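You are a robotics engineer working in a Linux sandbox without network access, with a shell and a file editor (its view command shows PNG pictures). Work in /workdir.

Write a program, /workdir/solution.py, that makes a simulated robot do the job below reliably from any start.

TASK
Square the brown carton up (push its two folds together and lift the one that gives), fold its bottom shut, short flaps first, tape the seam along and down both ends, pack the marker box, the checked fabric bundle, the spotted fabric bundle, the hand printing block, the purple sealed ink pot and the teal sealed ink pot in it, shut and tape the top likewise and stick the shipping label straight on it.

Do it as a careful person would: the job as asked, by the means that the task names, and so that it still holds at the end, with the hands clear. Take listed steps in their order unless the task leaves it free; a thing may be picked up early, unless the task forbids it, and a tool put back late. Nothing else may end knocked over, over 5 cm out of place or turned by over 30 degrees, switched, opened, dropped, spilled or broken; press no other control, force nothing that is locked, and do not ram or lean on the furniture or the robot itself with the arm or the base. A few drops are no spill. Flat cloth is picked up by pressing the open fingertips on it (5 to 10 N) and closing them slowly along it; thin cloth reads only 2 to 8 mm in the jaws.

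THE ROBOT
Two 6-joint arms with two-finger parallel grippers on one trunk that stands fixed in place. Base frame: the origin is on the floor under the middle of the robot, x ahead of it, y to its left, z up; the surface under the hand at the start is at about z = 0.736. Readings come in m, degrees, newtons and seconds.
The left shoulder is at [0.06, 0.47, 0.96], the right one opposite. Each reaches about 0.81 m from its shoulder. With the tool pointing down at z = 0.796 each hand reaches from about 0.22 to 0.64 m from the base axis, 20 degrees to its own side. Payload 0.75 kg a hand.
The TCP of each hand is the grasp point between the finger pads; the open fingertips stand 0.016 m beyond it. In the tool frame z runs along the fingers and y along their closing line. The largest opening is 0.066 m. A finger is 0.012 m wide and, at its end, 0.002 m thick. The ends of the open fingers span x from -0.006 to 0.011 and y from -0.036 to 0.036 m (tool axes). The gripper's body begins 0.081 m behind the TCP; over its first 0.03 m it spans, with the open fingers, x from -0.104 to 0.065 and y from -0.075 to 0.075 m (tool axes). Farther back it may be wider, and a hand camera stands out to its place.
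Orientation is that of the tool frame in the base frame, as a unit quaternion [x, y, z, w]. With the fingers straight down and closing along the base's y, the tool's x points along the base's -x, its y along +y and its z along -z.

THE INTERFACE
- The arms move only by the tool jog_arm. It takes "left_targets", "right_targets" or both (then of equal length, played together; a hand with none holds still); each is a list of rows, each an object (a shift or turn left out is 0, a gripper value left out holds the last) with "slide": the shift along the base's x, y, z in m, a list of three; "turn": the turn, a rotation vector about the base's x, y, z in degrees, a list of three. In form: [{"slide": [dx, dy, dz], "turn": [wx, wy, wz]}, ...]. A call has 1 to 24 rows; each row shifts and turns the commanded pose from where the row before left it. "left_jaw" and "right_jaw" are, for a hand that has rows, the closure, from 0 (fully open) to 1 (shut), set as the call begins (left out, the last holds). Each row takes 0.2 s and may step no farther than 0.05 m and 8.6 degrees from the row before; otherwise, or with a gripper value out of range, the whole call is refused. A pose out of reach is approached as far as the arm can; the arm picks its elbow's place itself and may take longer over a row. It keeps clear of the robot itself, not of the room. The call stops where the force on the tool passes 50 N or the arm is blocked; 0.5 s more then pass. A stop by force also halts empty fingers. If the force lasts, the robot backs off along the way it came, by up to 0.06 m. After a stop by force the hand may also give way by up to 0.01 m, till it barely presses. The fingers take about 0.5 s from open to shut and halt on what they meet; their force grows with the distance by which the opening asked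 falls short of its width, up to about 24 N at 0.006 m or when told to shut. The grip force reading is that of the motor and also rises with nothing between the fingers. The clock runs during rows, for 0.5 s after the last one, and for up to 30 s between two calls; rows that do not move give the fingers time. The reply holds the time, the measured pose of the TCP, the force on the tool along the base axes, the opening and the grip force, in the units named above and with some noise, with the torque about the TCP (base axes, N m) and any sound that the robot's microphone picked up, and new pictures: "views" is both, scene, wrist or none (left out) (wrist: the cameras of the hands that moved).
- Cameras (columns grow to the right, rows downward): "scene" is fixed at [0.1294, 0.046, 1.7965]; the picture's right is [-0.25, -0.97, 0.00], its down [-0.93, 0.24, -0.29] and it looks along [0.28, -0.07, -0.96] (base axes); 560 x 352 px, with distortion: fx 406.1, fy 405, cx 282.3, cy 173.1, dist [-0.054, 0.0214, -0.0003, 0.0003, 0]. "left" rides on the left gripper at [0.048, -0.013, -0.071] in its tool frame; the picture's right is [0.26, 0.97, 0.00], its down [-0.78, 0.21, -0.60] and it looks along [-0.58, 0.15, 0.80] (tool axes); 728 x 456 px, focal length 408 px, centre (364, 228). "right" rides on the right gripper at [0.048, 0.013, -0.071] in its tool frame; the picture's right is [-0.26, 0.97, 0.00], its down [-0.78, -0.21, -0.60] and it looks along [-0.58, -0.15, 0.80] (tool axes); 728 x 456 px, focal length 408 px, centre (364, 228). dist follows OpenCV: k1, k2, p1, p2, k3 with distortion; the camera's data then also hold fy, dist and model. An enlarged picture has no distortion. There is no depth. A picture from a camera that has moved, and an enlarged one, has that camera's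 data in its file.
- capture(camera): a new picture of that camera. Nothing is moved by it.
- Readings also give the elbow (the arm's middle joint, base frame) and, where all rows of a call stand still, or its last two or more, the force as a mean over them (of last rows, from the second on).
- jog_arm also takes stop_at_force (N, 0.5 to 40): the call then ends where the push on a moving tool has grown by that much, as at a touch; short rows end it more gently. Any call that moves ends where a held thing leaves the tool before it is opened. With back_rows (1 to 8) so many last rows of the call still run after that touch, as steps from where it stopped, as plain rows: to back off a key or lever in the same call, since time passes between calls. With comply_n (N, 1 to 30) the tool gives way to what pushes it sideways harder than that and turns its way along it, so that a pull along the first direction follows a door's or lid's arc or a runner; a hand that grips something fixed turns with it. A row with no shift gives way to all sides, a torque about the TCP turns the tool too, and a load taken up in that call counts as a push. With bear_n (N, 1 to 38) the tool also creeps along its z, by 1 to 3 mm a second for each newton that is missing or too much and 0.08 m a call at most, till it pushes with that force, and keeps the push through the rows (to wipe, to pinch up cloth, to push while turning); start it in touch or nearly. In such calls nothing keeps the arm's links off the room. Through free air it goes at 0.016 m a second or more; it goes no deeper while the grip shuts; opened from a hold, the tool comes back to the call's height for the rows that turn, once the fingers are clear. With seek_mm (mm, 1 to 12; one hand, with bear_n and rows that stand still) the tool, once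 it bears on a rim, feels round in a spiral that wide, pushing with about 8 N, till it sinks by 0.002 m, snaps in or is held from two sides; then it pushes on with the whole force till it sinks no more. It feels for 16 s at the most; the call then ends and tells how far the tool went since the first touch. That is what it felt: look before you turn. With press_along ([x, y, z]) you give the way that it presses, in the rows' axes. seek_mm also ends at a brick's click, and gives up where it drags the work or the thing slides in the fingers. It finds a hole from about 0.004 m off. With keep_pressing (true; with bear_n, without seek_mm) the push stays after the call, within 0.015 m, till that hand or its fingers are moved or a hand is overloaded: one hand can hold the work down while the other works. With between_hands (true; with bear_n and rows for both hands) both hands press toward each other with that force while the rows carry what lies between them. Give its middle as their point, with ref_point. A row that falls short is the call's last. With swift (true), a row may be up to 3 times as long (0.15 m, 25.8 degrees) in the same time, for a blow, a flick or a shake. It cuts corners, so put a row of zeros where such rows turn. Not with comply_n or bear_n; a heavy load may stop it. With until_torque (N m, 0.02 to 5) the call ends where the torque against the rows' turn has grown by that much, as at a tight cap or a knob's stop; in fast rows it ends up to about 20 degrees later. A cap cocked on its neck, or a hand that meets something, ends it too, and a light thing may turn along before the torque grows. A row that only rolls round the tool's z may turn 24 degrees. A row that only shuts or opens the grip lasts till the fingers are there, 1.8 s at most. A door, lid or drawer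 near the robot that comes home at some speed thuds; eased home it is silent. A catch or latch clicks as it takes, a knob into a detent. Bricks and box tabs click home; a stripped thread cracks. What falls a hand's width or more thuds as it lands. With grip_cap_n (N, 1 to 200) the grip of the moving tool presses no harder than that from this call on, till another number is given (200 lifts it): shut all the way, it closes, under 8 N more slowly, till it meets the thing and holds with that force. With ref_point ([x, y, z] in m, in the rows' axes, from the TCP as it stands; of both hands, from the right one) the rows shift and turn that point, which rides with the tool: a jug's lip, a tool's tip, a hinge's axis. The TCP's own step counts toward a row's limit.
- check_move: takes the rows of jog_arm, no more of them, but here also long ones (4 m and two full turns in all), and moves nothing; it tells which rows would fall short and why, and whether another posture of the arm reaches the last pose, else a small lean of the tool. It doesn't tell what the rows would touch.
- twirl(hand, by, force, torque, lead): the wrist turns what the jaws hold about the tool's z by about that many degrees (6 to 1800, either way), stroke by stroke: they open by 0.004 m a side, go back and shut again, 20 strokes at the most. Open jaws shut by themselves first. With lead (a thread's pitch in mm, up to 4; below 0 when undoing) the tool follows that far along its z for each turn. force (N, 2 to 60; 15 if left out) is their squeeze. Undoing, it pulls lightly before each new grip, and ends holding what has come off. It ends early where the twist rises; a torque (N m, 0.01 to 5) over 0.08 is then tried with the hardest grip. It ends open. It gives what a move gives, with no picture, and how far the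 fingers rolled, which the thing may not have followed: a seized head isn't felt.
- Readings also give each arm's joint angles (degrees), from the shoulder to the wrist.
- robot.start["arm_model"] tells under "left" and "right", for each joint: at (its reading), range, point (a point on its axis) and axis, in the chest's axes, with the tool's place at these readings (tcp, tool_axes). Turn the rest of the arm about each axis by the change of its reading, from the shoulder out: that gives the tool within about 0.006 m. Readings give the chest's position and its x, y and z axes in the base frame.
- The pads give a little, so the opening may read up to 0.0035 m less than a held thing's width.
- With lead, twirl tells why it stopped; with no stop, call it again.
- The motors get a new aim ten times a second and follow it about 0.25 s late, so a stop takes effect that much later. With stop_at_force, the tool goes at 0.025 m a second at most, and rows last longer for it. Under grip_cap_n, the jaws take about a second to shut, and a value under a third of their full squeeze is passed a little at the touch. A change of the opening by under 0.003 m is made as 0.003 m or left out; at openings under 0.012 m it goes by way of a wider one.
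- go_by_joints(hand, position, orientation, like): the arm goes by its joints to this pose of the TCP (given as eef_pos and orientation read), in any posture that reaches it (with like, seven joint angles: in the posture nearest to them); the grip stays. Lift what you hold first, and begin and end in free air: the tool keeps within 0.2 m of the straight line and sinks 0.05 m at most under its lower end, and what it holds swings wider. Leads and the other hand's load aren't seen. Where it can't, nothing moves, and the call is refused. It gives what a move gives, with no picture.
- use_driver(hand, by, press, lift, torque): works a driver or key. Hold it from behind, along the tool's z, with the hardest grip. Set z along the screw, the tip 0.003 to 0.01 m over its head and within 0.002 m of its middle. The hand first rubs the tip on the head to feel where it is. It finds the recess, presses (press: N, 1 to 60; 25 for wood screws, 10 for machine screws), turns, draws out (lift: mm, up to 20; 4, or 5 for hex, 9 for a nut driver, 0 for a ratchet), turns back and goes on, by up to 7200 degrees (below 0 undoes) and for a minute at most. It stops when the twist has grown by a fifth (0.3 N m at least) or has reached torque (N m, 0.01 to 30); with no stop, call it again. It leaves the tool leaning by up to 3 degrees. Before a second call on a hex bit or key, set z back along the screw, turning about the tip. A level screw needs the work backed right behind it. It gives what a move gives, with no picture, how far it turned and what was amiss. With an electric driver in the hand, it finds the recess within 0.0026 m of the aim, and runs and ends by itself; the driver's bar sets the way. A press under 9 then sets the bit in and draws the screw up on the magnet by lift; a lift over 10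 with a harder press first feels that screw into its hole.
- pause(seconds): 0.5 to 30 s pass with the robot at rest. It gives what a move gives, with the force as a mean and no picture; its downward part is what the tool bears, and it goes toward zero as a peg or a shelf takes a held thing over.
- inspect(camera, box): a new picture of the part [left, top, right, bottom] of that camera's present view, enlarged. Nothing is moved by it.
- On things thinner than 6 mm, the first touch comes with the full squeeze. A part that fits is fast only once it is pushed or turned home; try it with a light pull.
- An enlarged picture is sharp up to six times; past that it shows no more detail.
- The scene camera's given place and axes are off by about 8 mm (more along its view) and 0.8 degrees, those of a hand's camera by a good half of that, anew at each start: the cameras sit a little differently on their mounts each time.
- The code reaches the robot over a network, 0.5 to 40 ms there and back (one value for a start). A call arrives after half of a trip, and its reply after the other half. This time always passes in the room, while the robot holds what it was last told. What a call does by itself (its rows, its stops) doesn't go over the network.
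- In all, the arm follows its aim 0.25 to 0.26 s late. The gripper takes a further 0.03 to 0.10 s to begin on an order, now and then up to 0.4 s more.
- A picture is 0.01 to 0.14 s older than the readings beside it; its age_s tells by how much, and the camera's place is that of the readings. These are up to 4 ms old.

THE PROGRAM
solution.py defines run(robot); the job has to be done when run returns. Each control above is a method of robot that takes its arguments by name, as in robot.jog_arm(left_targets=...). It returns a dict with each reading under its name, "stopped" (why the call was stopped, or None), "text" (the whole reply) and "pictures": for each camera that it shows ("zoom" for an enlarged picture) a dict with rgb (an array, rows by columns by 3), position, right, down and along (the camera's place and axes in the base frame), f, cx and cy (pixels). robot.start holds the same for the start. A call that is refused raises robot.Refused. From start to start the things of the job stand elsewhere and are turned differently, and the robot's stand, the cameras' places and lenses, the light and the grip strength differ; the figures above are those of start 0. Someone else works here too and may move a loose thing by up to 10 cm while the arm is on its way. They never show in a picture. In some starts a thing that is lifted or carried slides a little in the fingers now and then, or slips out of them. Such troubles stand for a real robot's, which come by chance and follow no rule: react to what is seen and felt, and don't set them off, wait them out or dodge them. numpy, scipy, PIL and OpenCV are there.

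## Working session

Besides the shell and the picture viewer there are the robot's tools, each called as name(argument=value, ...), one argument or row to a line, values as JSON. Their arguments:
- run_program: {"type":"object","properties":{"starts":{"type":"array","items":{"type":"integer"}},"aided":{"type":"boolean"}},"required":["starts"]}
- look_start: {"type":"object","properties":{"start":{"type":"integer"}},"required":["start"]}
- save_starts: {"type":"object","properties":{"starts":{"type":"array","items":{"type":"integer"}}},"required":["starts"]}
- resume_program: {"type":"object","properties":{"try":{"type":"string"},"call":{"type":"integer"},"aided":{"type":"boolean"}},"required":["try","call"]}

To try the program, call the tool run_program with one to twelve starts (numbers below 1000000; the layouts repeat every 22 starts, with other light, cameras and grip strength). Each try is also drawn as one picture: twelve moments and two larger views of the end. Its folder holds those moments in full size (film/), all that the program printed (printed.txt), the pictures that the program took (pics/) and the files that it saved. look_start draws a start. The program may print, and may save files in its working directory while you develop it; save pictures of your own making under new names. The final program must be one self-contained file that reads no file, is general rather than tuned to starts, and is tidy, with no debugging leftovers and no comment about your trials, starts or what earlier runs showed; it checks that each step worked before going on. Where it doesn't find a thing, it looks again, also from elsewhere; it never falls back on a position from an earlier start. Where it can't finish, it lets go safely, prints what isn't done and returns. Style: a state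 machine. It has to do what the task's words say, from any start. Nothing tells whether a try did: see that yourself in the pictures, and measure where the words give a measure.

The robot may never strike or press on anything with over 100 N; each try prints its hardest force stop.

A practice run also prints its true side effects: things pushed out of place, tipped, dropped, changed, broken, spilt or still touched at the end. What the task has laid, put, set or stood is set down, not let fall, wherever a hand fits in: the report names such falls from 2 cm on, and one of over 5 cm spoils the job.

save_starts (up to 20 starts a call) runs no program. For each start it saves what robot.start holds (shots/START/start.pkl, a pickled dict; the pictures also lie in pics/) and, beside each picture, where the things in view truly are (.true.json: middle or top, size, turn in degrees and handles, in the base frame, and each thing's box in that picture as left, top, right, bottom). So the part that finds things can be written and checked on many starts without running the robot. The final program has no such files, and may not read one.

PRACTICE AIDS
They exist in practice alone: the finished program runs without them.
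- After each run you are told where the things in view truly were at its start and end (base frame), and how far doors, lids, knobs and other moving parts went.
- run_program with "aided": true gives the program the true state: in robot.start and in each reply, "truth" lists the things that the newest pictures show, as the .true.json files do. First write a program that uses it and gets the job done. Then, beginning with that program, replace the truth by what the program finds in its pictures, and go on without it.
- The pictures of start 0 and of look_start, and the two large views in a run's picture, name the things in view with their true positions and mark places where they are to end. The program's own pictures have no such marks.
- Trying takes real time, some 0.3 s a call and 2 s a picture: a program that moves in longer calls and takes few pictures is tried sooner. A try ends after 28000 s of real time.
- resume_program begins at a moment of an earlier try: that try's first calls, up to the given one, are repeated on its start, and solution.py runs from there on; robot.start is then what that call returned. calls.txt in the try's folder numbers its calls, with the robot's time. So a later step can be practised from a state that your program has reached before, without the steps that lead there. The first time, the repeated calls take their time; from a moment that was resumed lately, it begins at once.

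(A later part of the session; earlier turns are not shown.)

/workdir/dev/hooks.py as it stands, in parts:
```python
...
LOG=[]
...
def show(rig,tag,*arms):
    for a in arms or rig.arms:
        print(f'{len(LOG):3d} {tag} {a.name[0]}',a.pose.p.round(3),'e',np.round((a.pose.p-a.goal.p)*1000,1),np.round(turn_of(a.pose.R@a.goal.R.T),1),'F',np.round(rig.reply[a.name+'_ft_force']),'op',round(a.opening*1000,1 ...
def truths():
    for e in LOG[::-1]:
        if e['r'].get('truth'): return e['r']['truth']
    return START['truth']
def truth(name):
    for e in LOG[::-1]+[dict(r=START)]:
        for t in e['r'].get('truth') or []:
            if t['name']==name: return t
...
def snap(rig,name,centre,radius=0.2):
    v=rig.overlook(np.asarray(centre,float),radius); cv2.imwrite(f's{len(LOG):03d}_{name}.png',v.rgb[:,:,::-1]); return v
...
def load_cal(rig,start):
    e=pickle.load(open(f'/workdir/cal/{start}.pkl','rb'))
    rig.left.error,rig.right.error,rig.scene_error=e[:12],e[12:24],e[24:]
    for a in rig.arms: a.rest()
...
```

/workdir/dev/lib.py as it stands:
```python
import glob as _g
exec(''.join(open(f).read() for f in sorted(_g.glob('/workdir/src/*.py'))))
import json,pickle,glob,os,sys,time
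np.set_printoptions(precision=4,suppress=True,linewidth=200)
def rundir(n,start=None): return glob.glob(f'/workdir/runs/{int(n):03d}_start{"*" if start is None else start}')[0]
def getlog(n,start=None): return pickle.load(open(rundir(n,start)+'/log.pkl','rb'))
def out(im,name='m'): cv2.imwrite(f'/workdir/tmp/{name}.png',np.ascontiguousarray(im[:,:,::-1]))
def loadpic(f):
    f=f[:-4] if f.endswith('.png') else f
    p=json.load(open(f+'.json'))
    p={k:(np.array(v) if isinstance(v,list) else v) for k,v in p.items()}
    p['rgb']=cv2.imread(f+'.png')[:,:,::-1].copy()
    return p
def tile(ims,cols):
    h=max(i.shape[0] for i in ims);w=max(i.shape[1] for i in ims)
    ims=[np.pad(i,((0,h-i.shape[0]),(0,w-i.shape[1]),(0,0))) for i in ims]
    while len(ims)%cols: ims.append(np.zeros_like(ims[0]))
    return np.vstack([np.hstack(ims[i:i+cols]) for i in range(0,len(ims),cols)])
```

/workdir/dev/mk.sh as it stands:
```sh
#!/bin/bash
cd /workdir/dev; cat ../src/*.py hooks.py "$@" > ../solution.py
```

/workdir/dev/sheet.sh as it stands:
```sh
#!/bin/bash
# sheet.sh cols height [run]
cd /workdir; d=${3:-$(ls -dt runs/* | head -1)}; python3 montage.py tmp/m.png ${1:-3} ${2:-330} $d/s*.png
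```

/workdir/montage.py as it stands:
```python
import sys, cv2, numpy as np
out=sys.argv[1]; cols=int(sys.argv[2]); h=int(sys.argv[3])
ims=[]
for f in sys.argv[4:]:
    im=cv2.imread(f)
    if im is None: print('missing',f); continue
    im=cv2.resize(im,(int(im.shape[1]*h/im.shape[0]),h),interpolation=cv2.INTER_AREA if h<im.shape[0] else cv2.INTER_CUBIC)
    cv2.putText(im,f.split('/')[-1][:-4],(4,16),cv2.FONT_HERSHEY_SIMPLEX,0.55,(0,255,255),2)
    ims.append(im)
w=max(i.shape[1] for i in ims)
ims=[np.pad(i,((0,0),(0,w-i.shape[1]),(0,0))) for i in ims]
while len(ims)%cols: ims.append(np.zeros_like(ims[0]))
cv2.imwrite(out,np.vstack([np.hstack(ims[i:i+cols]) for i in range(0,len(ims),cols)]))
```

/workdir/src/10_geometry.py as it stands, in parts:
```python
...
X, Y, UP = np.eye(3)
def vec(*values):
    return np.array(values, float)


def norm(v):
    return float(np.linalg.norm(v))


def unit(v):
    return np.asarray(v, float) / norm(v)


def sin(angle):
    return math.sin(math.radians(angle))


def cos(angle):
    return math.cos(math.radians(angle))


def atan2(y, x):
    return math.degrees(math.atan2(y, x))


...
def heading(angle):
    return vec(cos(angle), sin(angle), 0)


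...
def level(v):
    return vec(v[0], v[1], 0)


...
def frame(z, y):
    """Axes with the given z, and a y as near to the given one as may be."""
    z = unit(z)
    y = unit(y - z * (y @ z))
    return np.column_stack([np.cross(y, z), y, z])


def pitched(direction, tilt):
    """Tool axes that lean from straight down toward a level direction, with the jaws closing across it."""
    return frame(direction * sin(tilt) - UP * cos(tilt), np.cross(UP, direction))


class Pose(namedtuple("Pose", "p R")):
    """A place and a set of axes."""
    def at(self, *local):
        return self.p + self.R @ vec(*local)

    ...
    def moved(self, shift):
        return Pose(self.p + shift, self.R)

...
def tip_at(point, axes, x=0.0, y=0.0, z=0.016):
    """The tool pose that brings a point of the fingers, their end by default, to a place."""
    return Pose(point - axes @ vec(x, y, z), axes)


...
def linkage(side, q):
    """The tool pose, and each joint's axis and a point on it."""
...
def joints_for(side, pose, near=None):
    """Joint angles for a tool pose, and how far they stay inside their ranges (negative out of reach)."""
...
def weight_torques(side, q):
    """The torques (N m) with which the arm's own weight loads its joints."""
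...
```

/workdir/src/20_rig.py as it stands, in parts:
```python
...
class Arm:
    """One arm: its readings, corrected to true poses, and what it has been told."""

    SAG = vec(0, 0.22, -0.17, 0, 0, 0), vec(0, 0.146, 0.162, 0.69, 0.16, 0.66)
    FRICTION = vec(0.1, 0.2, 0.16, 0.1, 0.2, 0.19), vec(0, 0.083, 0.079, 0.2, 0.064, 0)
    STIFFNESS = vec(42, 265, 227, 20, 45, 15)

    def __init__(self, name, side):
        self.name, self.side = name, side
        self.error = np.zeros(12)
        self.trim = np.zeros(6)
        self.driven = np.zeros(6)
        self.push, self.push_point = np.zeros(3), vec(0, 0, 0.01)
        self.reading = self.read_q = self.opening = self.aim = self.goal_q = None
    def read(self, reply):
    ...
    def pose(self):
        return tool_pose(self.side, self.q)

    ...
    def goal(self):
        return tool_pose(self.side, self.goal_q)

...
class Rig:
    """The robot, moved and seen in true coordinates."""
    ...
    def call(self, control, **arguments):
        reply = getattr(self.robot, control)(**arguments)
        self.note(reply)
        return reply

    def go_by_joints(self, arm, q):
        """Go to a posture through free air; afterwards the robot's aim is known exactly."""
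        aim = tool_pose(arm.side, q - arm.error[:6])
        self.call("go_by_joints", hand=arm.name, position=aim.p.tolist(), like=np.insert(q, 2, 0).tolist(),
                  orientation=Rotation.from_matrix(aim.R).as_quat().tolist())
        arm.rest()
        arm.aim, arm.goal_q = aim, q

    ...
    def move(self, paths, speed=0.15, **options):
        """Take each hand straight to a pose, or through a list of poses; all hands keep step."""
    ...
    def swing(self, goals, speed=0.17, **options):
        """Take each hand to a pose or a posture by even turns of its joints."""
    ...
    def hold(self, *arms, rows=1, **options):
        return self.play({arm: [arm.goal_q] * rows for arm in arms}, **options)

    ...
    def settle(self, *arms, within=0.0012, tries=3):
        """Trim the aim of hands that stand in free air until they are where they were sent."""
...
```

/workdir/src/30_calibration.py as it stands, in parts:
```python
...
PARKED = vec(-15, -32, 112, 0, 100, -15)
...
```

View /workdir/tmp/m.png

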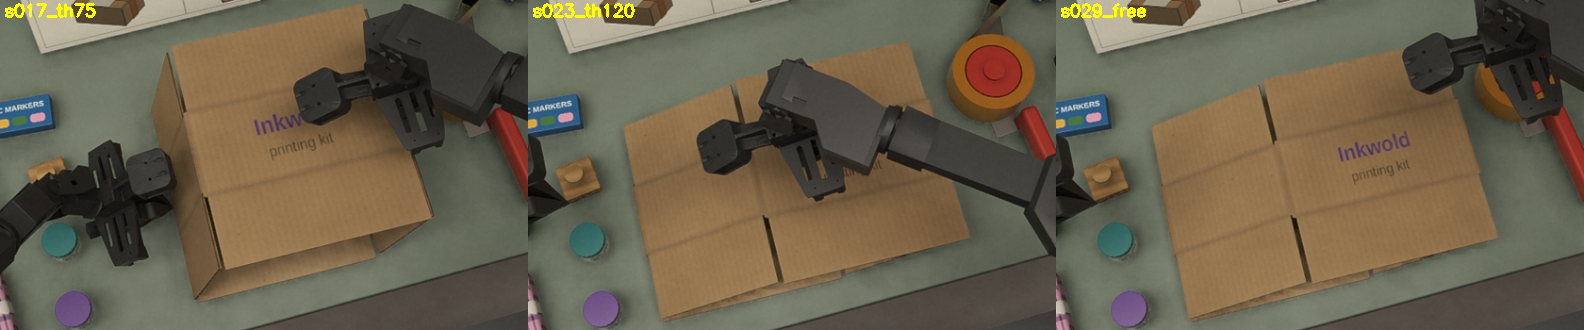

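```bash
cd /workdir; cat > dev/s2.py <<'E'

def main(robot):
    rig=Rig(robot); load_cal(rig,0); L,R=rig.arms
    for a in rig.arms: rig.go_by_joints(a,PARKED)
    c=truth('brown carton'); C=np.array(c['centre']); C[2]=c['foot_top_z'][0]
    v=heading(c['yaw']+90-0.4); u=np.cross(UP,v)
    K=C-v*0.01-u*0.12
    def poses(th,ph,gap=0):
        FL=K+0.24*(u*cos(ph)+UP*sin(ph)); FR=K+0.17*(-u*cos(th-ph)+UP*sin(th-ph))+UP*0.004
        tl=np.interp(th-ph,[2,45,60,90],[10,12,18,42]); tr=np.interp(atan2(FR[2]-FL[2],norm(level(FR-FL))),[0,5,30],[15,12,-5])
        if th<10: tr=12
        a=tip_at(FL+u*gap,pitched(-u,tl),x=-0.005); a=a.moved(UP*(FL[2]+0.003-a.at(0.0095,0,0.016)[2]))
        return a,tip_at(FR-u*gap-UP*0.004,pitched(u,tr),x=-0.005),unit(FR-FL)
    def stat():
        t=truth('brown carton'); w=[x['now'] for x in truths() if x['name'] in('brown carton left wall','brown carton right wall')]
        print(len(LOG),'th,ph',state,'true',w[:1],t['centre'],t['yaw'],t['tilt'],'dist %.3f %.3f'%(norm(L.pose.p-R.pose.p),norm(L.goal.p-R.goal.p)))
    state=[2,0,0]
    def go(th,ph,f):
        for s in np.linspace(state,[th,ph,f],4)[1:]:
            a,b,d=poses(*s[:2]); L.push=d*s[2]; R.push=-d*s[2]
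            rig.move({L:a,R:b},speed=0.06,**({'views':'scene'} if s[0]==th and s[2]==f else {}))
        state[:]=th,ph,f; stat()
    a,b,d=poses(2,0,0.008)
    rig.swing({L:a.moved(UP*0.12),R:b.moved(UP*0.12)},jaws={L:1,R:1})
    rig.move({L:a.moved(UP*0.01),R:b.moved(UP*0.01)},speed=0.1); rig.settle(L,R)
    rig.move({L:a,R:b},speed=0.03)
    go(2,0,15); go(12,0,15); go(30,0,12); go(50,8,8); go(70,22,6); go(85,33,6); snap(rig,'a',K+UP*0.1)
    for top in (95,115,135):
        ph=atan2(0.17*sin(top),0.24+0.17*cos(top))
        go(top,ph,6); snap(rig,'a',K+UP*0.1)
        for th in range(top-15,30,-15):
            go(th,atan2(0.17*sin(th),0.24+0.17*cos(th)),2)
            w=[x['now'] for x in truths() if x['name'] in('brown carton left wall','brown carton right wall')][0]
            if w>th+12: snap(rig,'b',K+UP*0.1); break
        if truth('brown carton')['tilt']<3: break
        go(state[0],state[1],6)
    L.push=R.push=np.zeros(3)
    rig.move({R:R.goal.moved(-u*0.05+UP*0.05),L:L.goal.moved(u*0.05+UP*0.05)},speed=0.05,views='scene'); stat()
    rig.call('pause',seconds=10); snap(rig,'free',K+UP*0.1); stat()
E
dev/mk.sh s2.py
```

```text
(no output)
```

run_program(
  starts=[0],
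  aided=true,
)

```text
start 0: the program ran to its end; ended at 50 s after 45 calls; force stops 0; side effects: none; picture: runs/019_start0/film.png
truly, at the start (base frame, m): brown carton middle [0.433, 0.046, 0.738], turned -90.0 degrees; marker box middle [0.609, 0.271, 0.746], turned -94.0 degrees; brown carton inside top [0.388, 0.047, 0.824], turned -90.0 degrees; checked fabric bundle middle [0.354, 0.337, 0.752], turned -85.0 degrees; spotted fabric bundle middle [0.499, 0.336, 0.752], turned -85.0 degrees; hand printing block middle [0.509, 0.236, 0.757], turned -82.0 degrees; sealed ink pot middle [0.329, 0.237, 0.756], turned -70.0 degrees; sealed ink pot middle [0.419, 0.237, 0.756], turned -70.0 degrees; shipping label middle [0.425, -0.494, 0.811], turned -90.0 degrees; brown carton back bottom flap middle [0.338, -0.123, 0.747], turned to 0.0 degrees (shut 90.0, open 0.0); brown carton front bottom flap middle [0.339, 0.047, 0.738], turned to 0.0 degrees (shut 90.0, open 0.0); brown carton left bottom flap middle [0.343, 0.082, 0.744], turned to 0.0 degrees (shut 90.0, open 0.0); brown carton back wall middle [0.432, -0.123, 0.747], turned to 178.0 degrees (shut 90.0, open 0.0); tissue paper pack middle [0.555, 0.531, 0.751], turned -88.0 degrees; brown carton left wall middle [0.433, 0.082, 0.744], turned to 2.0 degrees (shut 90.0, open 0.0); brown carton back top flap middle [0.526, -0.124, 0.747], turned to 0.0 degrees (shut 90.0, open 0.0)
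truly, at the end (base frame, m): brown carton middle [0.428, 0.094, 0.738], turned -90.0 degrees; marker box middle [0.609, 0.271, 0.746], turned -94.0 degrees; brown carton inside top [0.383, 0.094, 0.824], turned -90.0 degrees; checked fabric bundle middle [0.354, 0.337, 0.752], turned -85.0 degrees; spotted fabric bundle middle [0.499, 0.336, 0.752], turned -85.0 degrees; hand printing block middle [0.509, 0.237, 0.757], turned -84.0 degrees; sealed ink pot middle [0.329, 0.237, 0.756], turned -70.0 degrees; sealed ink pot middle [0.419, 0.237, 0.756], turned -70.0 degrees; shipping label middle [0.425, -0.494, 0.811], turned -90.0 degrees; red tape gun middle [0.459, -0.341, 0.765], turned 4.0 degrees; brown carton left wall middle [0.428, 0.129, 0.744], turned to 2.0 degrees (shut 90.0, open 0.0); brown carton left bottom flap middle [0.338, 0.129, 0.744], turned to 0.2 degrees (shut 90.0, open 0.0); brown carton left top flap middle [0.518, 0.129, 0.744], turned to 0.1 degrees (shut 90.0, open 0.0); brown carton front bottom flap middle [0.334, 0.094, 0.738], turned to 0.0 degrees (shut 90.0, open 0.0); brown carton front top flap middle [0.522, 0.094, 0.738], turned to 0.0 degrees (shut 90.0, open 0.0); brown carton right wall middle [0.428, -0.111, 0.741], turned to 2.0 degrees (shut 90.0, open 0.0)
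truly, parts that move: brown carton back bottom flap turns from 90 (shut) to 0 (open) degrees: 0 at the start, 0 to 0.1 on the way, 0.1 at the end; brown carton front bottom flap turns from 90 (shut) to 0 (open) degrees: 0 at the start, 0 to 0 on the way, 0 at the end; brown carton left bottom flap turns from 90 (shut) to 0 (open) degrees: 0 at the start, 0 to 0.2 on the way, 0.2 at the end; brown carton back wall turns from 90 (shut) to 0 (open) degrees: 178 at the start, 178 to 178 on the way, 178 at the end; brown carton left wall turns from 90 (shut) to 0 (open) degrees: 2 at the start, 2 to 2 on the way, 2 at the end; brown carton back top flap turns from 90 (shut) to 0 (open) degrees: 0 at the start, 0 to 0 on the way, 0 at the end; brown carton front top flap turns from 90 (shut) to 0 (open) degrees: 0 at the start, 0 to 0 on the way, 0 at the end; brown carton left top flap turns from 90 (shut) to 0 (open) degrees: 0 at the start, 0 to 0.1 on the way, 0.1 at the end
10 th,ph [2, 0, 15] true [2.0] [0.428, 0.088, 0.738] -90.0 0 dist 0.331 0.426
13 th,ph [12, 0, 15] true [2.0] [0.428, 0.094, 0.738] -90.0 0 dist 0.304 0.423
16 th,ph [30, 0, 12] true [2.0] [0.428, 0.094, 0.738] -90.0 0 dist 0.311 0.410
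19 th,ph [50, 8, 8] true [2.0] [0.428, 0.094, 0.738] -90.0 0 dist 0.319 0.386
22 th,ph [70, 22, 6] true [2.0] [0.428, 0.094, 0.738] -90.0 0 dist 0.302 0.354
25 th,ph [85, 33, 6] true [2.0] [0.428, 0.094, 0.738] -90.0 0 dist 0.271 0.324
29 th,ph [95, 36.945618164935155, 6] true [2.0] [0.428, 0.094, 0.738] -90.0 0 dist 0.249 0.300
33 th,ph [80, 31.847227310165778, 2] true [2.0] [0.428, 0.094, 0.738] -90.0 0 dist 0.316 0.335
36 th,ph [65, 26.2924500242923, 2] true [2.0] [0.428, 0.094, 0.738] -90.0 0 dist 0.348 0.365
39 th,ph [50, 20.448083259595784, 2] true [2.0] [0.428, 0.094, 0.738] -90.0 0 dist 0.372 0.390
42 th,ph [35, 14.418656321484761, 2] true [2.0] [0.428, 0.094, 0.738] -90.0 0 dist 0.390 0.408
43 th,ph [35, 14.418656321484761, 2] true [2.0] [0.428, 0.094, 0.738] -90.0 0 dist 0.508 0.508
45 th,ph [35, 14.418656321484761, 2] true [2.0] [0.428, 0.094, 0.738] -90.0 0 dist 0.508 0.508
```

```bash
cd /workdir; dev/sheet.sh 3 300
```

```text
(no output)
```

View /workdir/tmp/m.png

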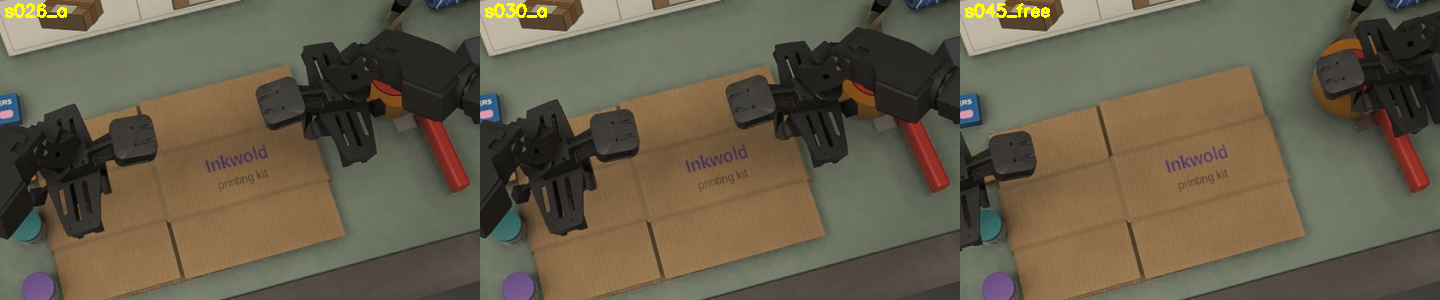

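```bash
cd /workdir; python3 - <<'E'
s=open('dev/s2.py').read()
s=s.replace("FL[2]+0.003-a","FL[2]+0.001-a")
s=s.replace("L.push=d*s[2]; R.push=-d*s[2]","L.push=d*s[2]-UP*np.interp(s[0],[20,35],[4,0]); R.push=-d*s[2]")
s=s.replace("""    rig.move({L:a,R:b},speed=0.03)
""","""    a,_,d=poses(2,0,0.003)
    rig.move({L:a,R:b},speed=0.03); L.push=-UP*4; rig.hold(L)
    a,b,d=poses(2,0,0); rig.move({R:b.moved(u*0.003)},speed=0.02); show(rig,'in')
""")
s=s.replace("go(2,0,15); go(12,0,15); go(30,0,12);","go(2,0,15); show(rig,'sq'); go(12,0,15); go(30,0,12)\n    if truth('brown carton left wall')['now']<10: return\n   ")
s=s.replace("'th,ph',state,","'th,ph',np.round(state),")
open('dev/s2.py','w').write(s)
E
dev/mk.sh s2.py
```

```text
(no output)
```

run_program(
  starts=[0],
  aided=true,
)

```text
start 0: the program crashed; ended at 16 s after 13 calls; force stops 0; side effects: kit carton is still touched; picture: runs/020_start0/film.png
truly, at the start (base frame, m): brown carton middle [0.433, 0.046, 0.738], turned -90.0 degrees; marker box middle [0.609, 0.271, 0.746], turned -94.0 degrees; brown carton inside top [0.388, 0.047, 0.824], turned -90.0 degrees; checked fabric bundle middle [0.354, 0.337, 0.752], turned -85.0 degrees; spotted fabric bundle middle [0.499, 0.336, 0.752], turned -85.0 degrees; hand printing block middle [0.509, 0.236, 0.757], turned -82.0 degrees; sealed ink pot middle [0.329, 0.237, 0.756], turned -70.0 degrees; sealed ink pot middle [0.419, 0.237, 0.756], turned -70.0 degrees; shipping label middle [0.425, -0.494, 0.811], turned -90.0 degrees; brown carton back bottom flap middle [0.338, -0.123, 0.747], turned to 0.0 degrees (shut 90.0, open 0.0); brown carton front bottom flap middle [0.339, 0.047, 0.738], turned to 0.0 degrees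 (shut 90.0, open 0.0); brown carton left bottom flap middle [0.343, 0.082, 0.744], turned to 0.0 degrees (shut 90.0, open 0.0); brown carton back wall middle [0.432, -0.123, 0.747], turned to 178.0 degrees (shut 90.0, open 0.0); tissue paper pack middle [0.555, 0.531, 0.751], turned -88.0 degrees; brown carton left wall middle [0.433, 0.082, 0.744], turned to 2.0 degrees (shut 90.0, open 0.0); brown carton back top flap middle [0.526, -0.124, 0.747], turned to 0.0 degrees (shut 90.0, open 0.0)
truly, at the end (base frame, m): brown carton middle [0.434, 0.049, 0.738], turned -91.0 degrees; marker box middle [0.609, 0.271, 0.746], turned -94.0 degrees; brown carton inside top [0.39, 0.049, 0.824], turned -91.0 degrees; checked fabric bundle middle [0.354, 0.337, 0.752], turned -85.0 degrees; spotted fabric bundle middle [0.499, 0.336, 0.752], turned -85.0 degrees; hand printing block middle [0.509, 0.236, 0.757], turned -82.0 degrees; sealed ink pot middle [0.329, 0.237, 0.756], turned -70.0 degrees; sealed ink pot middle [0.419, 0.237, 0.756], turned -70.0 degrees; shipping label middle [0.425, -0.494, 0.811], turned -90.0 degrees; brown carton left wall middle [0.435, 0.084, 0.744], turned to 2.0 degrees (shut 90.0, open 0.0); brown carton right wall middle [0.431, -0.156, 0.741], turned to 2.0 degrees (shut 90.0, open 0.0); red tape gun middle [0.459, -0.341, 0.765], turned 4.0 degrees; brown carton left bottom flap middle [0.345, 0.085, 0.744], turned to 0.0 degrees (shut 90.0, open 0.0); brown carton right bottom flap middle [0.341, -0.155, 0.741], turned to -0.0 degrees (shut 90.0, open 0.0); brown carton back wall middle [0.431, -0.121, 0.747], turned to 178.0 degrees (shut 90.0, open 0.0); brown carton left top flap middle [0.525, 0.082, 0.744], turned to 0.0 degrees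 (shut 90.0, open 0.0)
truly, parts that move: brown carton back bottom flap turns from 90 (shut) to 0 (open) degrees: 0 at the start, 0 to 0 on the way, 0 at the end; brown carton front bottom flap turns from 90 (shut) to 0 (open) degrees: 0 at the start, 0 to 0 on the way, 0 at the end; brown carton left bottom flap turns from 90 (shut) to 0 (open) degrees: 0 at the start, 0 to 0 on the way, 0 at the end; brown carton back wall turns from 90 (shut) to 0 (open) degrees: 178 at the start, 178 to 178 on the way, 178 at the end; brown carton left wall turns from 90 (shut) to 0 (open) degrees: 2 at the start, 2 to 2 on the way, 2 at the end; brown carton back top flap turns from 90 (shut) to 0 (open) degrees: 0 at the start, 0 to 0 on the way, 0 at the end; brown carton front top flap turns from 90 (shut) to 0 (open) degrees: 0 at the start, 0 to 0 on the way, 0 at the end; brown carton left top flap turns from 90 (shut) to 0 (open) degrees: 0 at the start, 0 to 0 on the way, 0 at the end
  9 in l [0.426 0.177 0.753] e [ 1.9  0.1 -1.2] [ 0.2 -0.2  0.4] F [-8.  6.  5.] op 0.0
  9 in r [ 0.42  -0.251  0.755] e [-0.6 -1.8 -1.7] [0.1 0.  0.2] F [-8. -5.  4.] op 0.0
12 STOPPED stopped in row 1 (left hand): the arm was blocked (hand on something outside); the commanded pose is now the measured one
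12 th,ph [ 2  0 15] true [2.0] [0.434, 0.049, 0.738] -91.0 0 dist 0.423 0.423
 12 sq l [0.426 0.174 0.754] e [0. 0. 0.] [0. 0. 0.] F [-0. -0.  0.] op 0.0
 12 sq r [ 0.418 -0.249  0.754] e [0. 0. 0.] [0. 0. 0.] F [2. 0. 0.] op 0.0
Traceback (most recent call last):
  File "solution.py", line 613, in run
    try: main(robot)
         ~~~~^^^^^^^
  File "solution.py", line 643, in main
    go(2,0,15); show(rig,'sq'); go(12,0,15); go(30,0,12)
                                ~~^^^^^^^^^
  File "solution.py", line 635, in go
    rig.move({L:a,R:b},speed=0.06,**({'views':'scene'} if s[0]==th and s[2]==f else {}))
    ~~~~~~~~^^^^^^^^^^^^^^^^^^^^^^^^^^^^^^^^^^^^^^^^^^^^^^^^^^^^^^^^^^^^^^^^^^^^^^^^^^^^
  File "solution.py", line 353, in move
    return self.play({arm: track[1:] for arm, track in tracks.items()}, **options)
           ~~~~~~~~~^^^^^^^^^^^^^^^^^^^^^^^^^^^^^^^^^^^^^^^^^^^^^^^^^^^^^^^^^^^^^^
  File "solution.py", line 329, in play
    stopped = self.call("jog_arm", **rows, **options)["stopped"]
              ~~~~~~~~~^^^^^^^^^^^^^^^^^^^^^^^^^^^^^^
  File "solution.py", line 560, in _logged
    r=_call(self,control,**kw)
  File "solution.py", line 310, in call
    reply = getattr(self.robot, control)(**arguments)
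Refused: row 1 steps farther than a row can; nothing moved
```

```bash
cd /workdir; dev/sheet.sh 3 300
```

```text
missing runs/020_start0/s*.png[ WARN:0@0.007] global loadsave.cpp:275 findDecoder imread_('runs/020_start0/s*.png'): can't open/read file: check file path/integrity
Traceback (most recent call last):
  File "/workdir/montage.py", line 10, in <module>
    w=max(i.shape[1] for i in ims)
ValueError: max() iterable argument is empty
```

View /workdir/tmp/m.png

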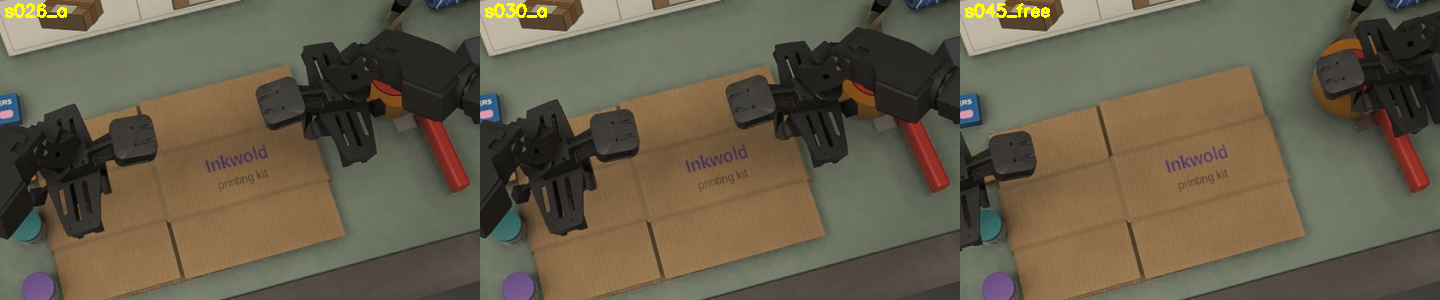

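```bash
cd /workdir/dev; cat > k1.py <<'E'
exec(open('lib.py').read())
rows=[]
for n in (12,16,17,18,20):
    try: log=getlog(n)
    except Exception as e: print(n,e); continue
    for e in log:
        if e['name']!='jog_arm' or 'aim' not in e or e['r'].get('stopped'): continue
        for name,side in (('left',1),('right',-1)):
            if name+'_targets' not in e['kw']: continue
            q=e['q'][name]
            if abs(q[4])<15: continue
            qa=joints_for(side,Pose(*e['aim'][name]),q)[0]
            tool,ax,pts=linkage(side,q)
            F=np.array(e['r'][name+'_ft_force']);T=np.array(e['r'][name+'_ft_torque'])
            tau=np.cross(ax,tool.p-pts)@F+ax@T
            rows.append(np.r_[qa-q,tau,weight_torques(side,q),n,e['n']])
rows=np.array(rows);print(len(rows))
for j in range(6):
    A=np.c_[np.radians(rows[:,j]),rows[:,12+j],np.ones(len(rows))]
    c=np.linalg.lstsq(A,rows[:,6+j],rcond=None)[0]
    print(j,c,np.std(A@c-rows[:,6+j]),np.std(rows[:,6+j]),np.abs(rows[:,j]).max())
for r in rows[(rows[:,-2]==12)][8:26]: print(r[:6].round(2),r[6:12].round(2))
print()
for r in rows[(rows[:,-2]==20)][-6:]: print(r[:6].round(2),r[6:12].round(2))
E
python3 k1.py; python3 - <<'E'
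import pickle
l=pickle.load(open('/workdir/runs/020_start0/log.pkl','rb'))
print(l[11]['r']['text'][:1500]); print(l[11]['kw'])
E
```

```text
169
0 [-73.1911   0.       0.0788] 0.7755702305889378 2.6514624545961736 6.393957483726524
1 [-151.9964   -0.0823   -1.0332] 1.400088979080897 2.5095812657442975 2.902191497177796
2 [-259.9608   -0.4865   -0.0769] 1.3416862424852252 2.8707136465072263 1.822574011351378
3 [-55.0391   0.4168  -0.0793] 0.5188945911263719 1.1267051891168485 2.714213854402857
4 [-92.7642  -0.2385   0.4384] 1.5310872812451681 1.7207372243070242 1.2982391108493232
5 [-9.3356 -0.5935 -0.0323] 0.10669338766259535 0.19172820372287924 5.003168528692129
[-0.07 -0.13 -0.54  0.69 -0.28 -0.82] [ 0.42 -0.77  1.11 -0.02  1.01 -0.02]
[ 0.27 -0.38 -0.76 -0.21  0.32  0.34] [ 0.37  0.74  3.9  -0.13  2.01  0.02]
[ 0.13 -0.08 -0.89  0.28  0.19  0.09] [-0.15  0.04  2.95 -0.21  1.43  0.04]
[ 1.83 -0.67 -0.73  0.84 -0.51  0.23] [-1.69  0.6   4.89 -1.06  2.52 -0.14]
[ 1.64 -0.32 -0.88  1.17 -0.11 -0.64] [-1.78 -0.44  2.28 -0.79  1.02 -0.1 ]
[ 3.95 -0.76 -1.01  1.65 -0.72  0.51] [-5.28  0.34  2.87 -1.97  1.49 -0.16]
[ 3.56 -0.43 -1.1   2.32 -0.28 -1.23] [-4.86  0.76  3.97 -1.72  1.22 -0.09]
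[ 5.95 -0.91 -1.23  2.71 -1.21  0.22] [-7.36  0.92  4.69 -2.7   2.25 -0.16]
[ 5.81 -0.57 -1.28  2.5  -0.5   0.05] [-7.33  0.2   3.7  -2.48  1.04 -0.22]
[ 5.96 -0.92 -1.24  2.71 -1.19  0.07] [-7.66  1.48  6.04 -2.86  2.88 -0.14]
[ 5.73 -2.31 -1.02  2.26 -0.06  0.19] [-7.67  3.27  0.8  -2.5  -1.48 -0.34]
[ 6.02 -0.88 -1.33  2.7  -1.15  0.15] [-8.02  1.77  7.24 -2.94  3.22 -0.07]
[ 5.63 -2.2  -0.87  2.33 -0.08  0.34] [-7.76  3.51  1.9  -2.52 -1.23 -0.21]
[ 6.09 -0.83 -1.44  2.67 -1.12  0.24] [-7.71  2.28  7.36 -2.88  3.24 -0.07]
[ 5.54 -2.08 -0.85  2.67 -0.11 -0.08] [-7.22  2.65  1.45 -2.41 -1.14 -0.21]
[ 5.76 -0.64 -1.72  2.02 -0.79  0.75] [-7.11  1.07  6.2  -2.72  3.08 -0.15]
[ 5.1  -2.28 -1.12  2.31 -0.42  0.11] [-6.6   3.97  5.2  -2.74  0.69 -0.15]
[ 5.55 -0.59 -1.82  1.36 -0.78  1.18] [-6.04  1.72  8.26 -2.58  3.92 -0.13]

[ 0.07 -0.23 -0.45  0.09  0.23 -0.17] [ 0.15 -0.77  2.27 -0.02  1.49  0.06]
[ 0.36 -0.18 -0.88 -0.24  0.28  0.59] [-0.04  0.23  3.1  -0.2   1.5   0.06]
[ 2.85 -0.37 -0.66  1.11 -0.57 -0.  ] [-3.09  0.04  4.8  -1.34  2.62 -0.04]
[ 1.73 -1.67 -0.16  1.15 -0.19 -0.49] [-2.45  0.56 -1.96 -0.59 -1.39 -0.1 ]
[ 5.37 -0.54 -0.93  2.49 -1.1  -0.11] [-6.8  -0.97  3.95 -2.57  2.34 -0.21]
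[ 4.48 -1.66 -0.7   1.84 -0.14 -0.16] [-6.61  1.42 -0.27 -1.84 -1.32 -0.16]
clock: 16.2
left_eef_pos: [0.4298, 0.1742, 0.7558]
left_orientation: [0.679, 0.726, -0.079, 0.07]
left_ft_force: [-0.1, -0.1, 0.2]
left_ft_torque: [-0.09, -0.28, -0.02]
left_opening: 0.0
left_grip_force: 18.5
left_joint angles: [34.4, 38.3, 0.0, 95.4, 15.7, 40.7, -63.2]
left_elbow: [0.2519, 0.339, 1.1579]
right_eef_pos: [0.4233, -0.2483, 0.7559]
right_orientation: [-0.675, 0.728, 0.079, 0.091]
right_ft_force: [1.9, 0.3, 0.5]
right_ft_torque: [0.05, 0.2, 0.0]
right_opening: 0.0
right_grip_force: 17.4
right_joint angles: [26.0, 32.0, 0.0, 109.0, 21.4, 33.5, -77.1]
right_elbow: [0.248, -0.3782, 1.183]
left joints allow a turn about the tool's z of: [110.0, -240.0]
right joints allow a turn about the tool's z of: [250.0, -90.0]
chest position: [0.0, -0.0001, 0.96]
chest axes: [[1.0, 0.0, 0.0], [0.0, 1.0, 0.0], [0.0, 0.0, 1.0]]
stops so far: 1
stopped in row 1 (left hand): the arm was blocked (hand on something outside); the commanded pose is now the measured one
{'left_targets': [{'slide': [-0.01333704330403307, -0.02076426499059951, 0.003789720159758314], 'turn': [-1.5490723921657312, 0.014668823019089967, -1.1907614396740904]}], 'right_targets': [{'slide': [-0.009598368926336032, 0.019166923455201518, 0.002652834043132768], 'turn': [1.1744679472956558, 0.05658867935425577, 1.128586348044091]}], 'views': 'scene'}
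```

```bash
cd /workdir; sed -i 's/STIFFNESS = vec(42, 265, 227, 20, 45, 15)/STIFFNESS = vec(73, 220, 260, 57, 100, 9.5)/' src/20_rig.py; cat > dev/s3.py <<'E'

def main(robot):
    rig=Rig(robot); load_cal(rig,0); L,R=rig.arms
    for a in rig.arms: rig.go_by_joints(a,PARKED)
    def wall(): return [x['now'] for x in truths() if x['name'] in('brown carton left wall','brown carton right wall')][0]
    def pose(mode,F,inw,h):
        kind,t=mode
        if kind=='x':
            return tip_at(F+UP*(h+0.012*sin(t)),pitched(inw,t),x=-0.0035)
        z=inw*sin(t)-UP*cos(t); R_=frame(z,inw*(1 if inw[1]>0 else -1))
        y=-0.033*np.sign(inw[1]) if kind=='o' else 0.002*np.sign(inw[1])
        return tip_at(F+UP*(h+0.002*sin(t)),R_,x=0.0025,y=y)
    for ml,hl,mr,hr,dv in ((('x',10),0,('o',12),0.008,-0.01),(('o',18),0.001,('o',12),0.008,-0.01),(('o',18),0.001,('x',12),0.003,-0.01),(('x',22),0,('x',12),0.003,-0.01),(('x',3),0,('x',12),0.003,-0.064),(('x',10),0,('x',12),0.003,-0.01)):
        rig.swing({L:PARKED,R:PARKED},views='scene')
        c=truth('brown carton'); C=np.array(c['centre']); C[2]=0.736
        v=heading(c['yaw']+90); u=np.cross(UP,v)
        a=pose(ml,C+v*dv+u*0.123,-u,hl); b=pose(mr,C+v*dv-u*0.29,u,hr)
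        rig.swing({L:a.moved(UP*0.1),R:b.moved(UP*0.1-u*0.006)},jaws={L:1.0*(ml[0]!='o'),R:1.0*(mr[0]!='o')})
        rig.move({L:a.moved(UP*0.012),R:b.moved(UP*0.01-u*0.006)},speed=0.1); rig.settle(L,R)
        rig.move({L:a,R:b.moved(-u*0.006)},speed=0.03); L.push=-UP*3*(hl==0); rig.hold(L)
        b=b.moved(u*0.004); rig.move({R:b},speed=0.02)
        res=[]
        for f in (4,7,10,14,19):
            L.push=-UP*3*(hl==0)-u*f; R.push=u*f; rig.hold(L,R)
            rig.move({R:b.moved(UP*0.018)},speed=0.03,views='scene'); res.append((f,wall(),truth('brown carton')['tilt']))
            rig.move({R:b},speed=0.03)
            if res[-1][1]>4: break
        for k in (0.5,0): L.push=L.push*k; R.push=R.push*k; rig.hold(L,R)
        rig.move({L:a.moved(u*0.004+UP*0.1),R:b.moved(UP*0.1-u*0.01)},views='scene')
        print(ml,mr,dv,res,'after',wall(),truth('brown carton')['centre'])
E
dev/mk.sh s3.py
```

```text
(no output)
```

run_program(
  starts=[0],
  aided=true,
)

```text
start 0: the program ran to its end; ended at 189 s after 149 calls; force stops 0; side effects: none; picture: runs/021_start0/film.png
truly, at the start (base frame, m): brown carton middle [0.433, 0.046, 0.738], turned -90.0 degrees; marker box middle [0.609, 0.271, 0.746], turned -94.0 degrees; brown carton inside top [0.388, 0.047, 0.824], turned -90.0 degrees; checked fabric bundle middle [0.354, 0.337, 0.752], turned -85.0 degrees; spotted fabric bundle middle [0.499, 0.336, 0.752], turned -85.0 degrees; hand printing block middle [0.509, 0.236, 0.757], turned -82.0 degrees; sealed ink pot middle [0.329, 0.237, 0.756], turned -70.0 degrees; sealed ink pot middle [0.419, 0.237, 0.756], turned -70.0 degrees; shipping label middle [0.425, -0.494, 0.811], turned -90.0 degrees; brown carton back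 bottom flap middle [0.338, -0.123, 0.747], turned to 0.0 degrees (shut 90.0, open 0.0); brown carton front bottom flap middle [0.339, 0.047, 0.738], turned to 0.0 degrees (shut 90.0, open 0.0); brown carton left bottom flap middle [0.343, 0.082, 0.744], turned to 0.0 degrees (shut 90.0, open 0.0); brown carton back wall middle [0.432, -0.123, 0.747], turned to 178.0 degrees (shut 90.0, open 0.0); tissue paper pack middle [0.555, 0.531, 0.751], turned -88.0 degrees; brown carton left wall middle [0.433, 0.082, 0.744], turned to 2.0 degrees (shut 90.0, open 0.0); brown carton back top flap middle [0.526, -0.124, 0.747], turned to 0.0 degrees (shut 90.0, open 0.0)
truly, at the end (base frame, m): brown carton middle [0.45, 0.066, 0.738], turned -86.0 degrees; marker box middle [0.609, 0.271, 0.746], turned -94.0 degrees; brown carton inside top [0.405, 0.063, 0.824], turned -86.0 degrees; checked fabric bundle middle [0.354, 0.337, 0.752], turned -85.0 degrees; spotted fabric bundle middle [0.499, 0.336, 0.752], turned -85.0 degrees; hand printing block middle [0.509, 0.236, 0.757], turned -82.0 degrees; sealed ink pot middle [0.329, 0.237, 0.756], turned -70.0 degrees; sealed ink pot middle [0.419, 0.242, 0.756], turned -71.0 degrees; shipping label middle [0.425, -0.494, 0.811], turned -90.0 degrees; red tape gun middle [0.459, -0.341, 0.765], turned 4.0 degrees; brown carton left wall middle [0.448, 0.101, 0.744], turned to 2.0 degrees (shut 90.0, open 0.0); brown carton right wall middle [0.464, -0.139, 0.741], turned to 2.0 degrees (shut 90.0, open 0.0); brown carton left bottom flap middle [0.358, 0.095, 0.744], turned to 0.3 degrees (shut 90.0, open 0.0); brown carton right bottom flap middle [0.374, -0.145, 0.74], turned to -0.0 degrees (shut 90.0, open 0.0); brown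 carton left top flap middle [0.537, 0.107, 0.744], turned to 0.0 degrees (shut 90.0, open 0.0); brown carton back wall middle [0.462, -0.104, 0.747], turned to 178.0 degrees (shut 90.0, open 0.0)
truly, parts that move: brown carton back bottom flap turns from 90 (shut) to 0 (open) degrees: 0 at the start, 0 to 0.4 on the way, 0.4 at the end; brown carton front bottom flap turns from 90 (shut) to 0 (open) degrees: 0 at the start, 0 to 0 on the way, 0 at the end; brown carton left bottom flap turns from 90 (shut) to 0 (open) degrees: 0 at the start, 0 to 0.4 on the way, 0.3 at the end; brown carton back wall turns from 90 (shut) to 0 (open) degrees: 178 at the start, 171 to 178 on the way, 178 at the end; brown carton left wall turns from 90 (shut) to 0 (open) degrees: 2 at the start, 2 to 9 on the way, 2 at the end; brown carton back top flap turns from 90 (shut) to 0 (open) degrees: 0 at the start, 0 to 0 on the way, 0 at the end; brown carton front top flap turns from 90 (shut) to 0 (open) degrees: 0 at the start, 0 to 0 on the way, 0 at the end; brown carton left top flap turns from 90 (shut) to 0 (open) degrees: 0 at the start, 0 to 0 on the way, 0 at the end
('x', 10) ('o', 12) -0.01 [(4, 2.0, 2), (7, 2.1, 2), (10, 6.3, 0)] after 2.0 [0.435, 0.052, 0.738]
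('o', 18) ('o', 12) -0.01 [(4, 2.0, 2), (7, 2.0, 2), (10, 2.5, 2), (14, 7.9, 0)] after 2.0 [0.435, 0.056, 0.738]
('o', 18) ('x', 12) -0.01 [(4, 2.0, 2), (7, 2.0, 3), (10, 2.0, 3), (14, 2.1, 3), (19, 8.9, 0)] after 2.0 [0.439, 0.06, 0.738]
('x', 22) ('x', 12) -0.01 [(4, 2.0, 2), (7, 2.0, 2), (10, 2.0, 3), (14, 2.0, 2), (19, 8.9, 0)] after 2.0 [0.443, 0.064, 0.738]
('x', 3) ('x', 12) -0.064 [(4, 2.0, 0), (7, 2.0, 0), (10, 2.0, 0), (14, 2.0, 0), (19, 2.0, 0)] after 2.0 [0.445, 0.062, 0.738]
('x', 10) ('x', 12) -0.01 [(4, 2.0, 3), (7, 2.0, 3), (10, 2.0, 3), (14, 2.0, 3), (19, 9.0, 0)] after 2.0 [0.45, 0.066, 0.738]
```

```bash
cd /workdir; cat > dev/s4.py <<'E'

def wall():
    w=[x['now'] if 'back' not in x['name'] else 180-x['now'] for x in truths() if x['name'].endswith('wall')]; return w[0] if w else -1
def straddle(K,u,th,gap=0,lift=0):
    be=atan2(0.17*sin(th),0.24+0.17*cos(th)); al=th-be
    h=np.interp(th,[2,20],[0,1]); b2=be*h; a2=th-b2
    out=[]
    for inw,corner,up,lo in ((-u,K+0.24*(u*cos(b2)+UP*sin(b2)),a2,b2),(u,K+0.17*(-u*cos(a2)+UP*sin(a2)),b2,a2)):
        de=np.interp(th,[2,45,90],[12,14,25]); t=up+de
        s1=np.interp(th,[22,45],[0,1])*0.066*sin(de)/sin(th)
        off=np.interp(th,[22,45],[0,0.0035])
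        tip=corner+(inw*cos(lo)-UP*sin(lo))*s1+(-inw*sin(lo)-UP*cos(lo))*off-inw*gap+UP*(lift-0.0012)
        if s1>0: tip=tip-inw*off*(1/sin(th/2)-0)*0
        sg=np.sign(inw[1])
        out.append(tip_at(tip,frame(inw*sin(t)-UP*cos(t),(inw*cos(t)+UP*sin(t))*sg),x=0.0025,y=-0.033*sg))
    return out
def main(robot):
    rig=Rig(robot); load_cal(rig,0); L,R=rig.arms
    for a in rig.arms: rig.go_by_joints(a,PARKED)
    c=truth('brown carton'); C=np.array(c['centre']); C[2]=c['foot_top_z'][0]
    v=heading(c['yaw']+90-0.4); u=np.cross(UP,v)
    K=C-v*0.005-u*0.12+UP*0.0035
    def stat():
        t=truth('brown carton')
        print(len(LOG),'th',np.round(state),'true',wall(),t['centre'],t['yaw'],t['tilt'],'dist %.3f %.3f'%(norm(L.pose.p-R.pose.p),norm(L.goal.p-R.goal.p)))
    state=[2,0]
    def go(th,f,n=3):
        for k,s in enumerate(np.linspace(state,[th,f],n+1)[1:]):
            a,b=straddle(K,u,s[0]); L.push=-u*s[1]; R.push=u*s[1]
            rig.move({L:a,R:b},speed=0.06,**({'views':'scene'} if k==n-1 else {}))
        state[:]=th,f; stat()
    a,b=straddle(K,u,2,0.006)
    rig.swing({L:a.moved(UP*0.12),R:b.moved(UP*0.12)},jaws={L:0,R:0})
    rig.move({L:a.moved(UP*0.01),R:b.moved(UP*0.01)},speed=0.1); rig.settle(L,R)
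    rig.move({L:a,R:b},speed=0.03)
    a,b=straddle(K,u,2,-0.002); rig.move({L:a,R:b},speed=0.02)
    go(2,15); go(10,15); go(22,6)
    if wall()<10: return
    go(45,4); snap(rig,'a',K+UP*0.1); go(70,4); 
    for top in (95,115,135):
        go(top,4); snap(rig,'a',K+UP*0.1)
        for th in range(top-15,30,-15):
            go(th,0,1)
            if wall()>th+8: snap(rig,'b',K+UP*0.1); break
        go(state[0],4)
    L.push=R.push=np.zeros(3)
    rig.move({R:R.goal.moved(-u*0.08+UP*0.02),L:L.goal.moved(u*0.08+UP*0.02)},speed=0.05,views='scene'); stat()
    rig.call('pause',seconds=10); snap(rig,'free',K+UP*0.1); stat()
E
dev/mk.sh s4.py; cd dev; python3 - <<'E'
exec(open('lib.py').read()); exec(open('s4.py').read())
K=vec(0.428,-0.074,0.7395); q=[None,None]
for th in (2,10,22,45,70,95,115,135):
    P=straddle(K,Y,th); r=[joints_for(s,p,qq) for s,p,qq in zip((1,-1),P,q)]; q=[x[0] for x in r]
    print(th,*[(p.p.round(3),x[0].round(),round(x[1])) for p,x in zip(P,r)])
E
```

```text
2 (array([0.43 , 0.138, 0.762]), array([37., 40., 91., 17., 42., 26.]), 30) (array([ 0.43 , -0.215,  0.767]), array([ 30.,  34., 102.,  16.,  40.,  18.]), 36)
10 (array([0.43 , 0.141, 0.773]), array([35., 38., 95., 27., 39., 15.]), 32) (array([ 0.43 , -0.214,  0.786]), array([ 29.,  31., 102.,  19.,  41.,  15.]), 39)
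22 (array([0.43 , 0.14 , 0.805]), array([33., 33., 97., 34., 40.,  8.]), 37) (array([ 0.43 , -0.215,  0.803]), array([ 26.,  28., 105.,  31.,  41.,   3.]), 42)
45 (array([0.43 , 0.119, 0.837]), array([ 31.,  31., 100.,  58.,  41., -12.]), 39) (array([ 0.43 , -0.188,  0.832]), array([ 25.,  26., 106.,  46.,  43.,  -8.]), 44)
70 (array([0.43 , 0.117, 0.874]), array([ 26.,  31., 106.,  87.,  53., -39.]), 39) (array([ 0.43 , -0.175,  0.868]), array([ 21.,  25., 109.,  67.,  49., -26.]), 45)
95 (array([0.43 , 0.109, 0.898]), array([ 24.,  37., 107., 105.,  71., -55.]), 33) (array([ 0.43 , -0.151,  0.894]), array([ 21.,  26., 109.,  83.,  56., -38.]), 44)
115 (array([0.43 , 0.103, 0.908]), array([ 25.,  43., 105., 115.,  84., -61.]), 27) (array([ 0.43 , -0.121,  0.907]), array([ 24.,  28., 107.,  90.,  58., -40.]), 42)
135 (array([0.43 , 0.098, 0.901]), array([ 27.,  55.,  98., 125., 101., -66.]), 15) (array([ 0.43 , -0.082,  0.905]), array([ 28.,  32., 103.,  95.,  56., -41.]), 38)
```

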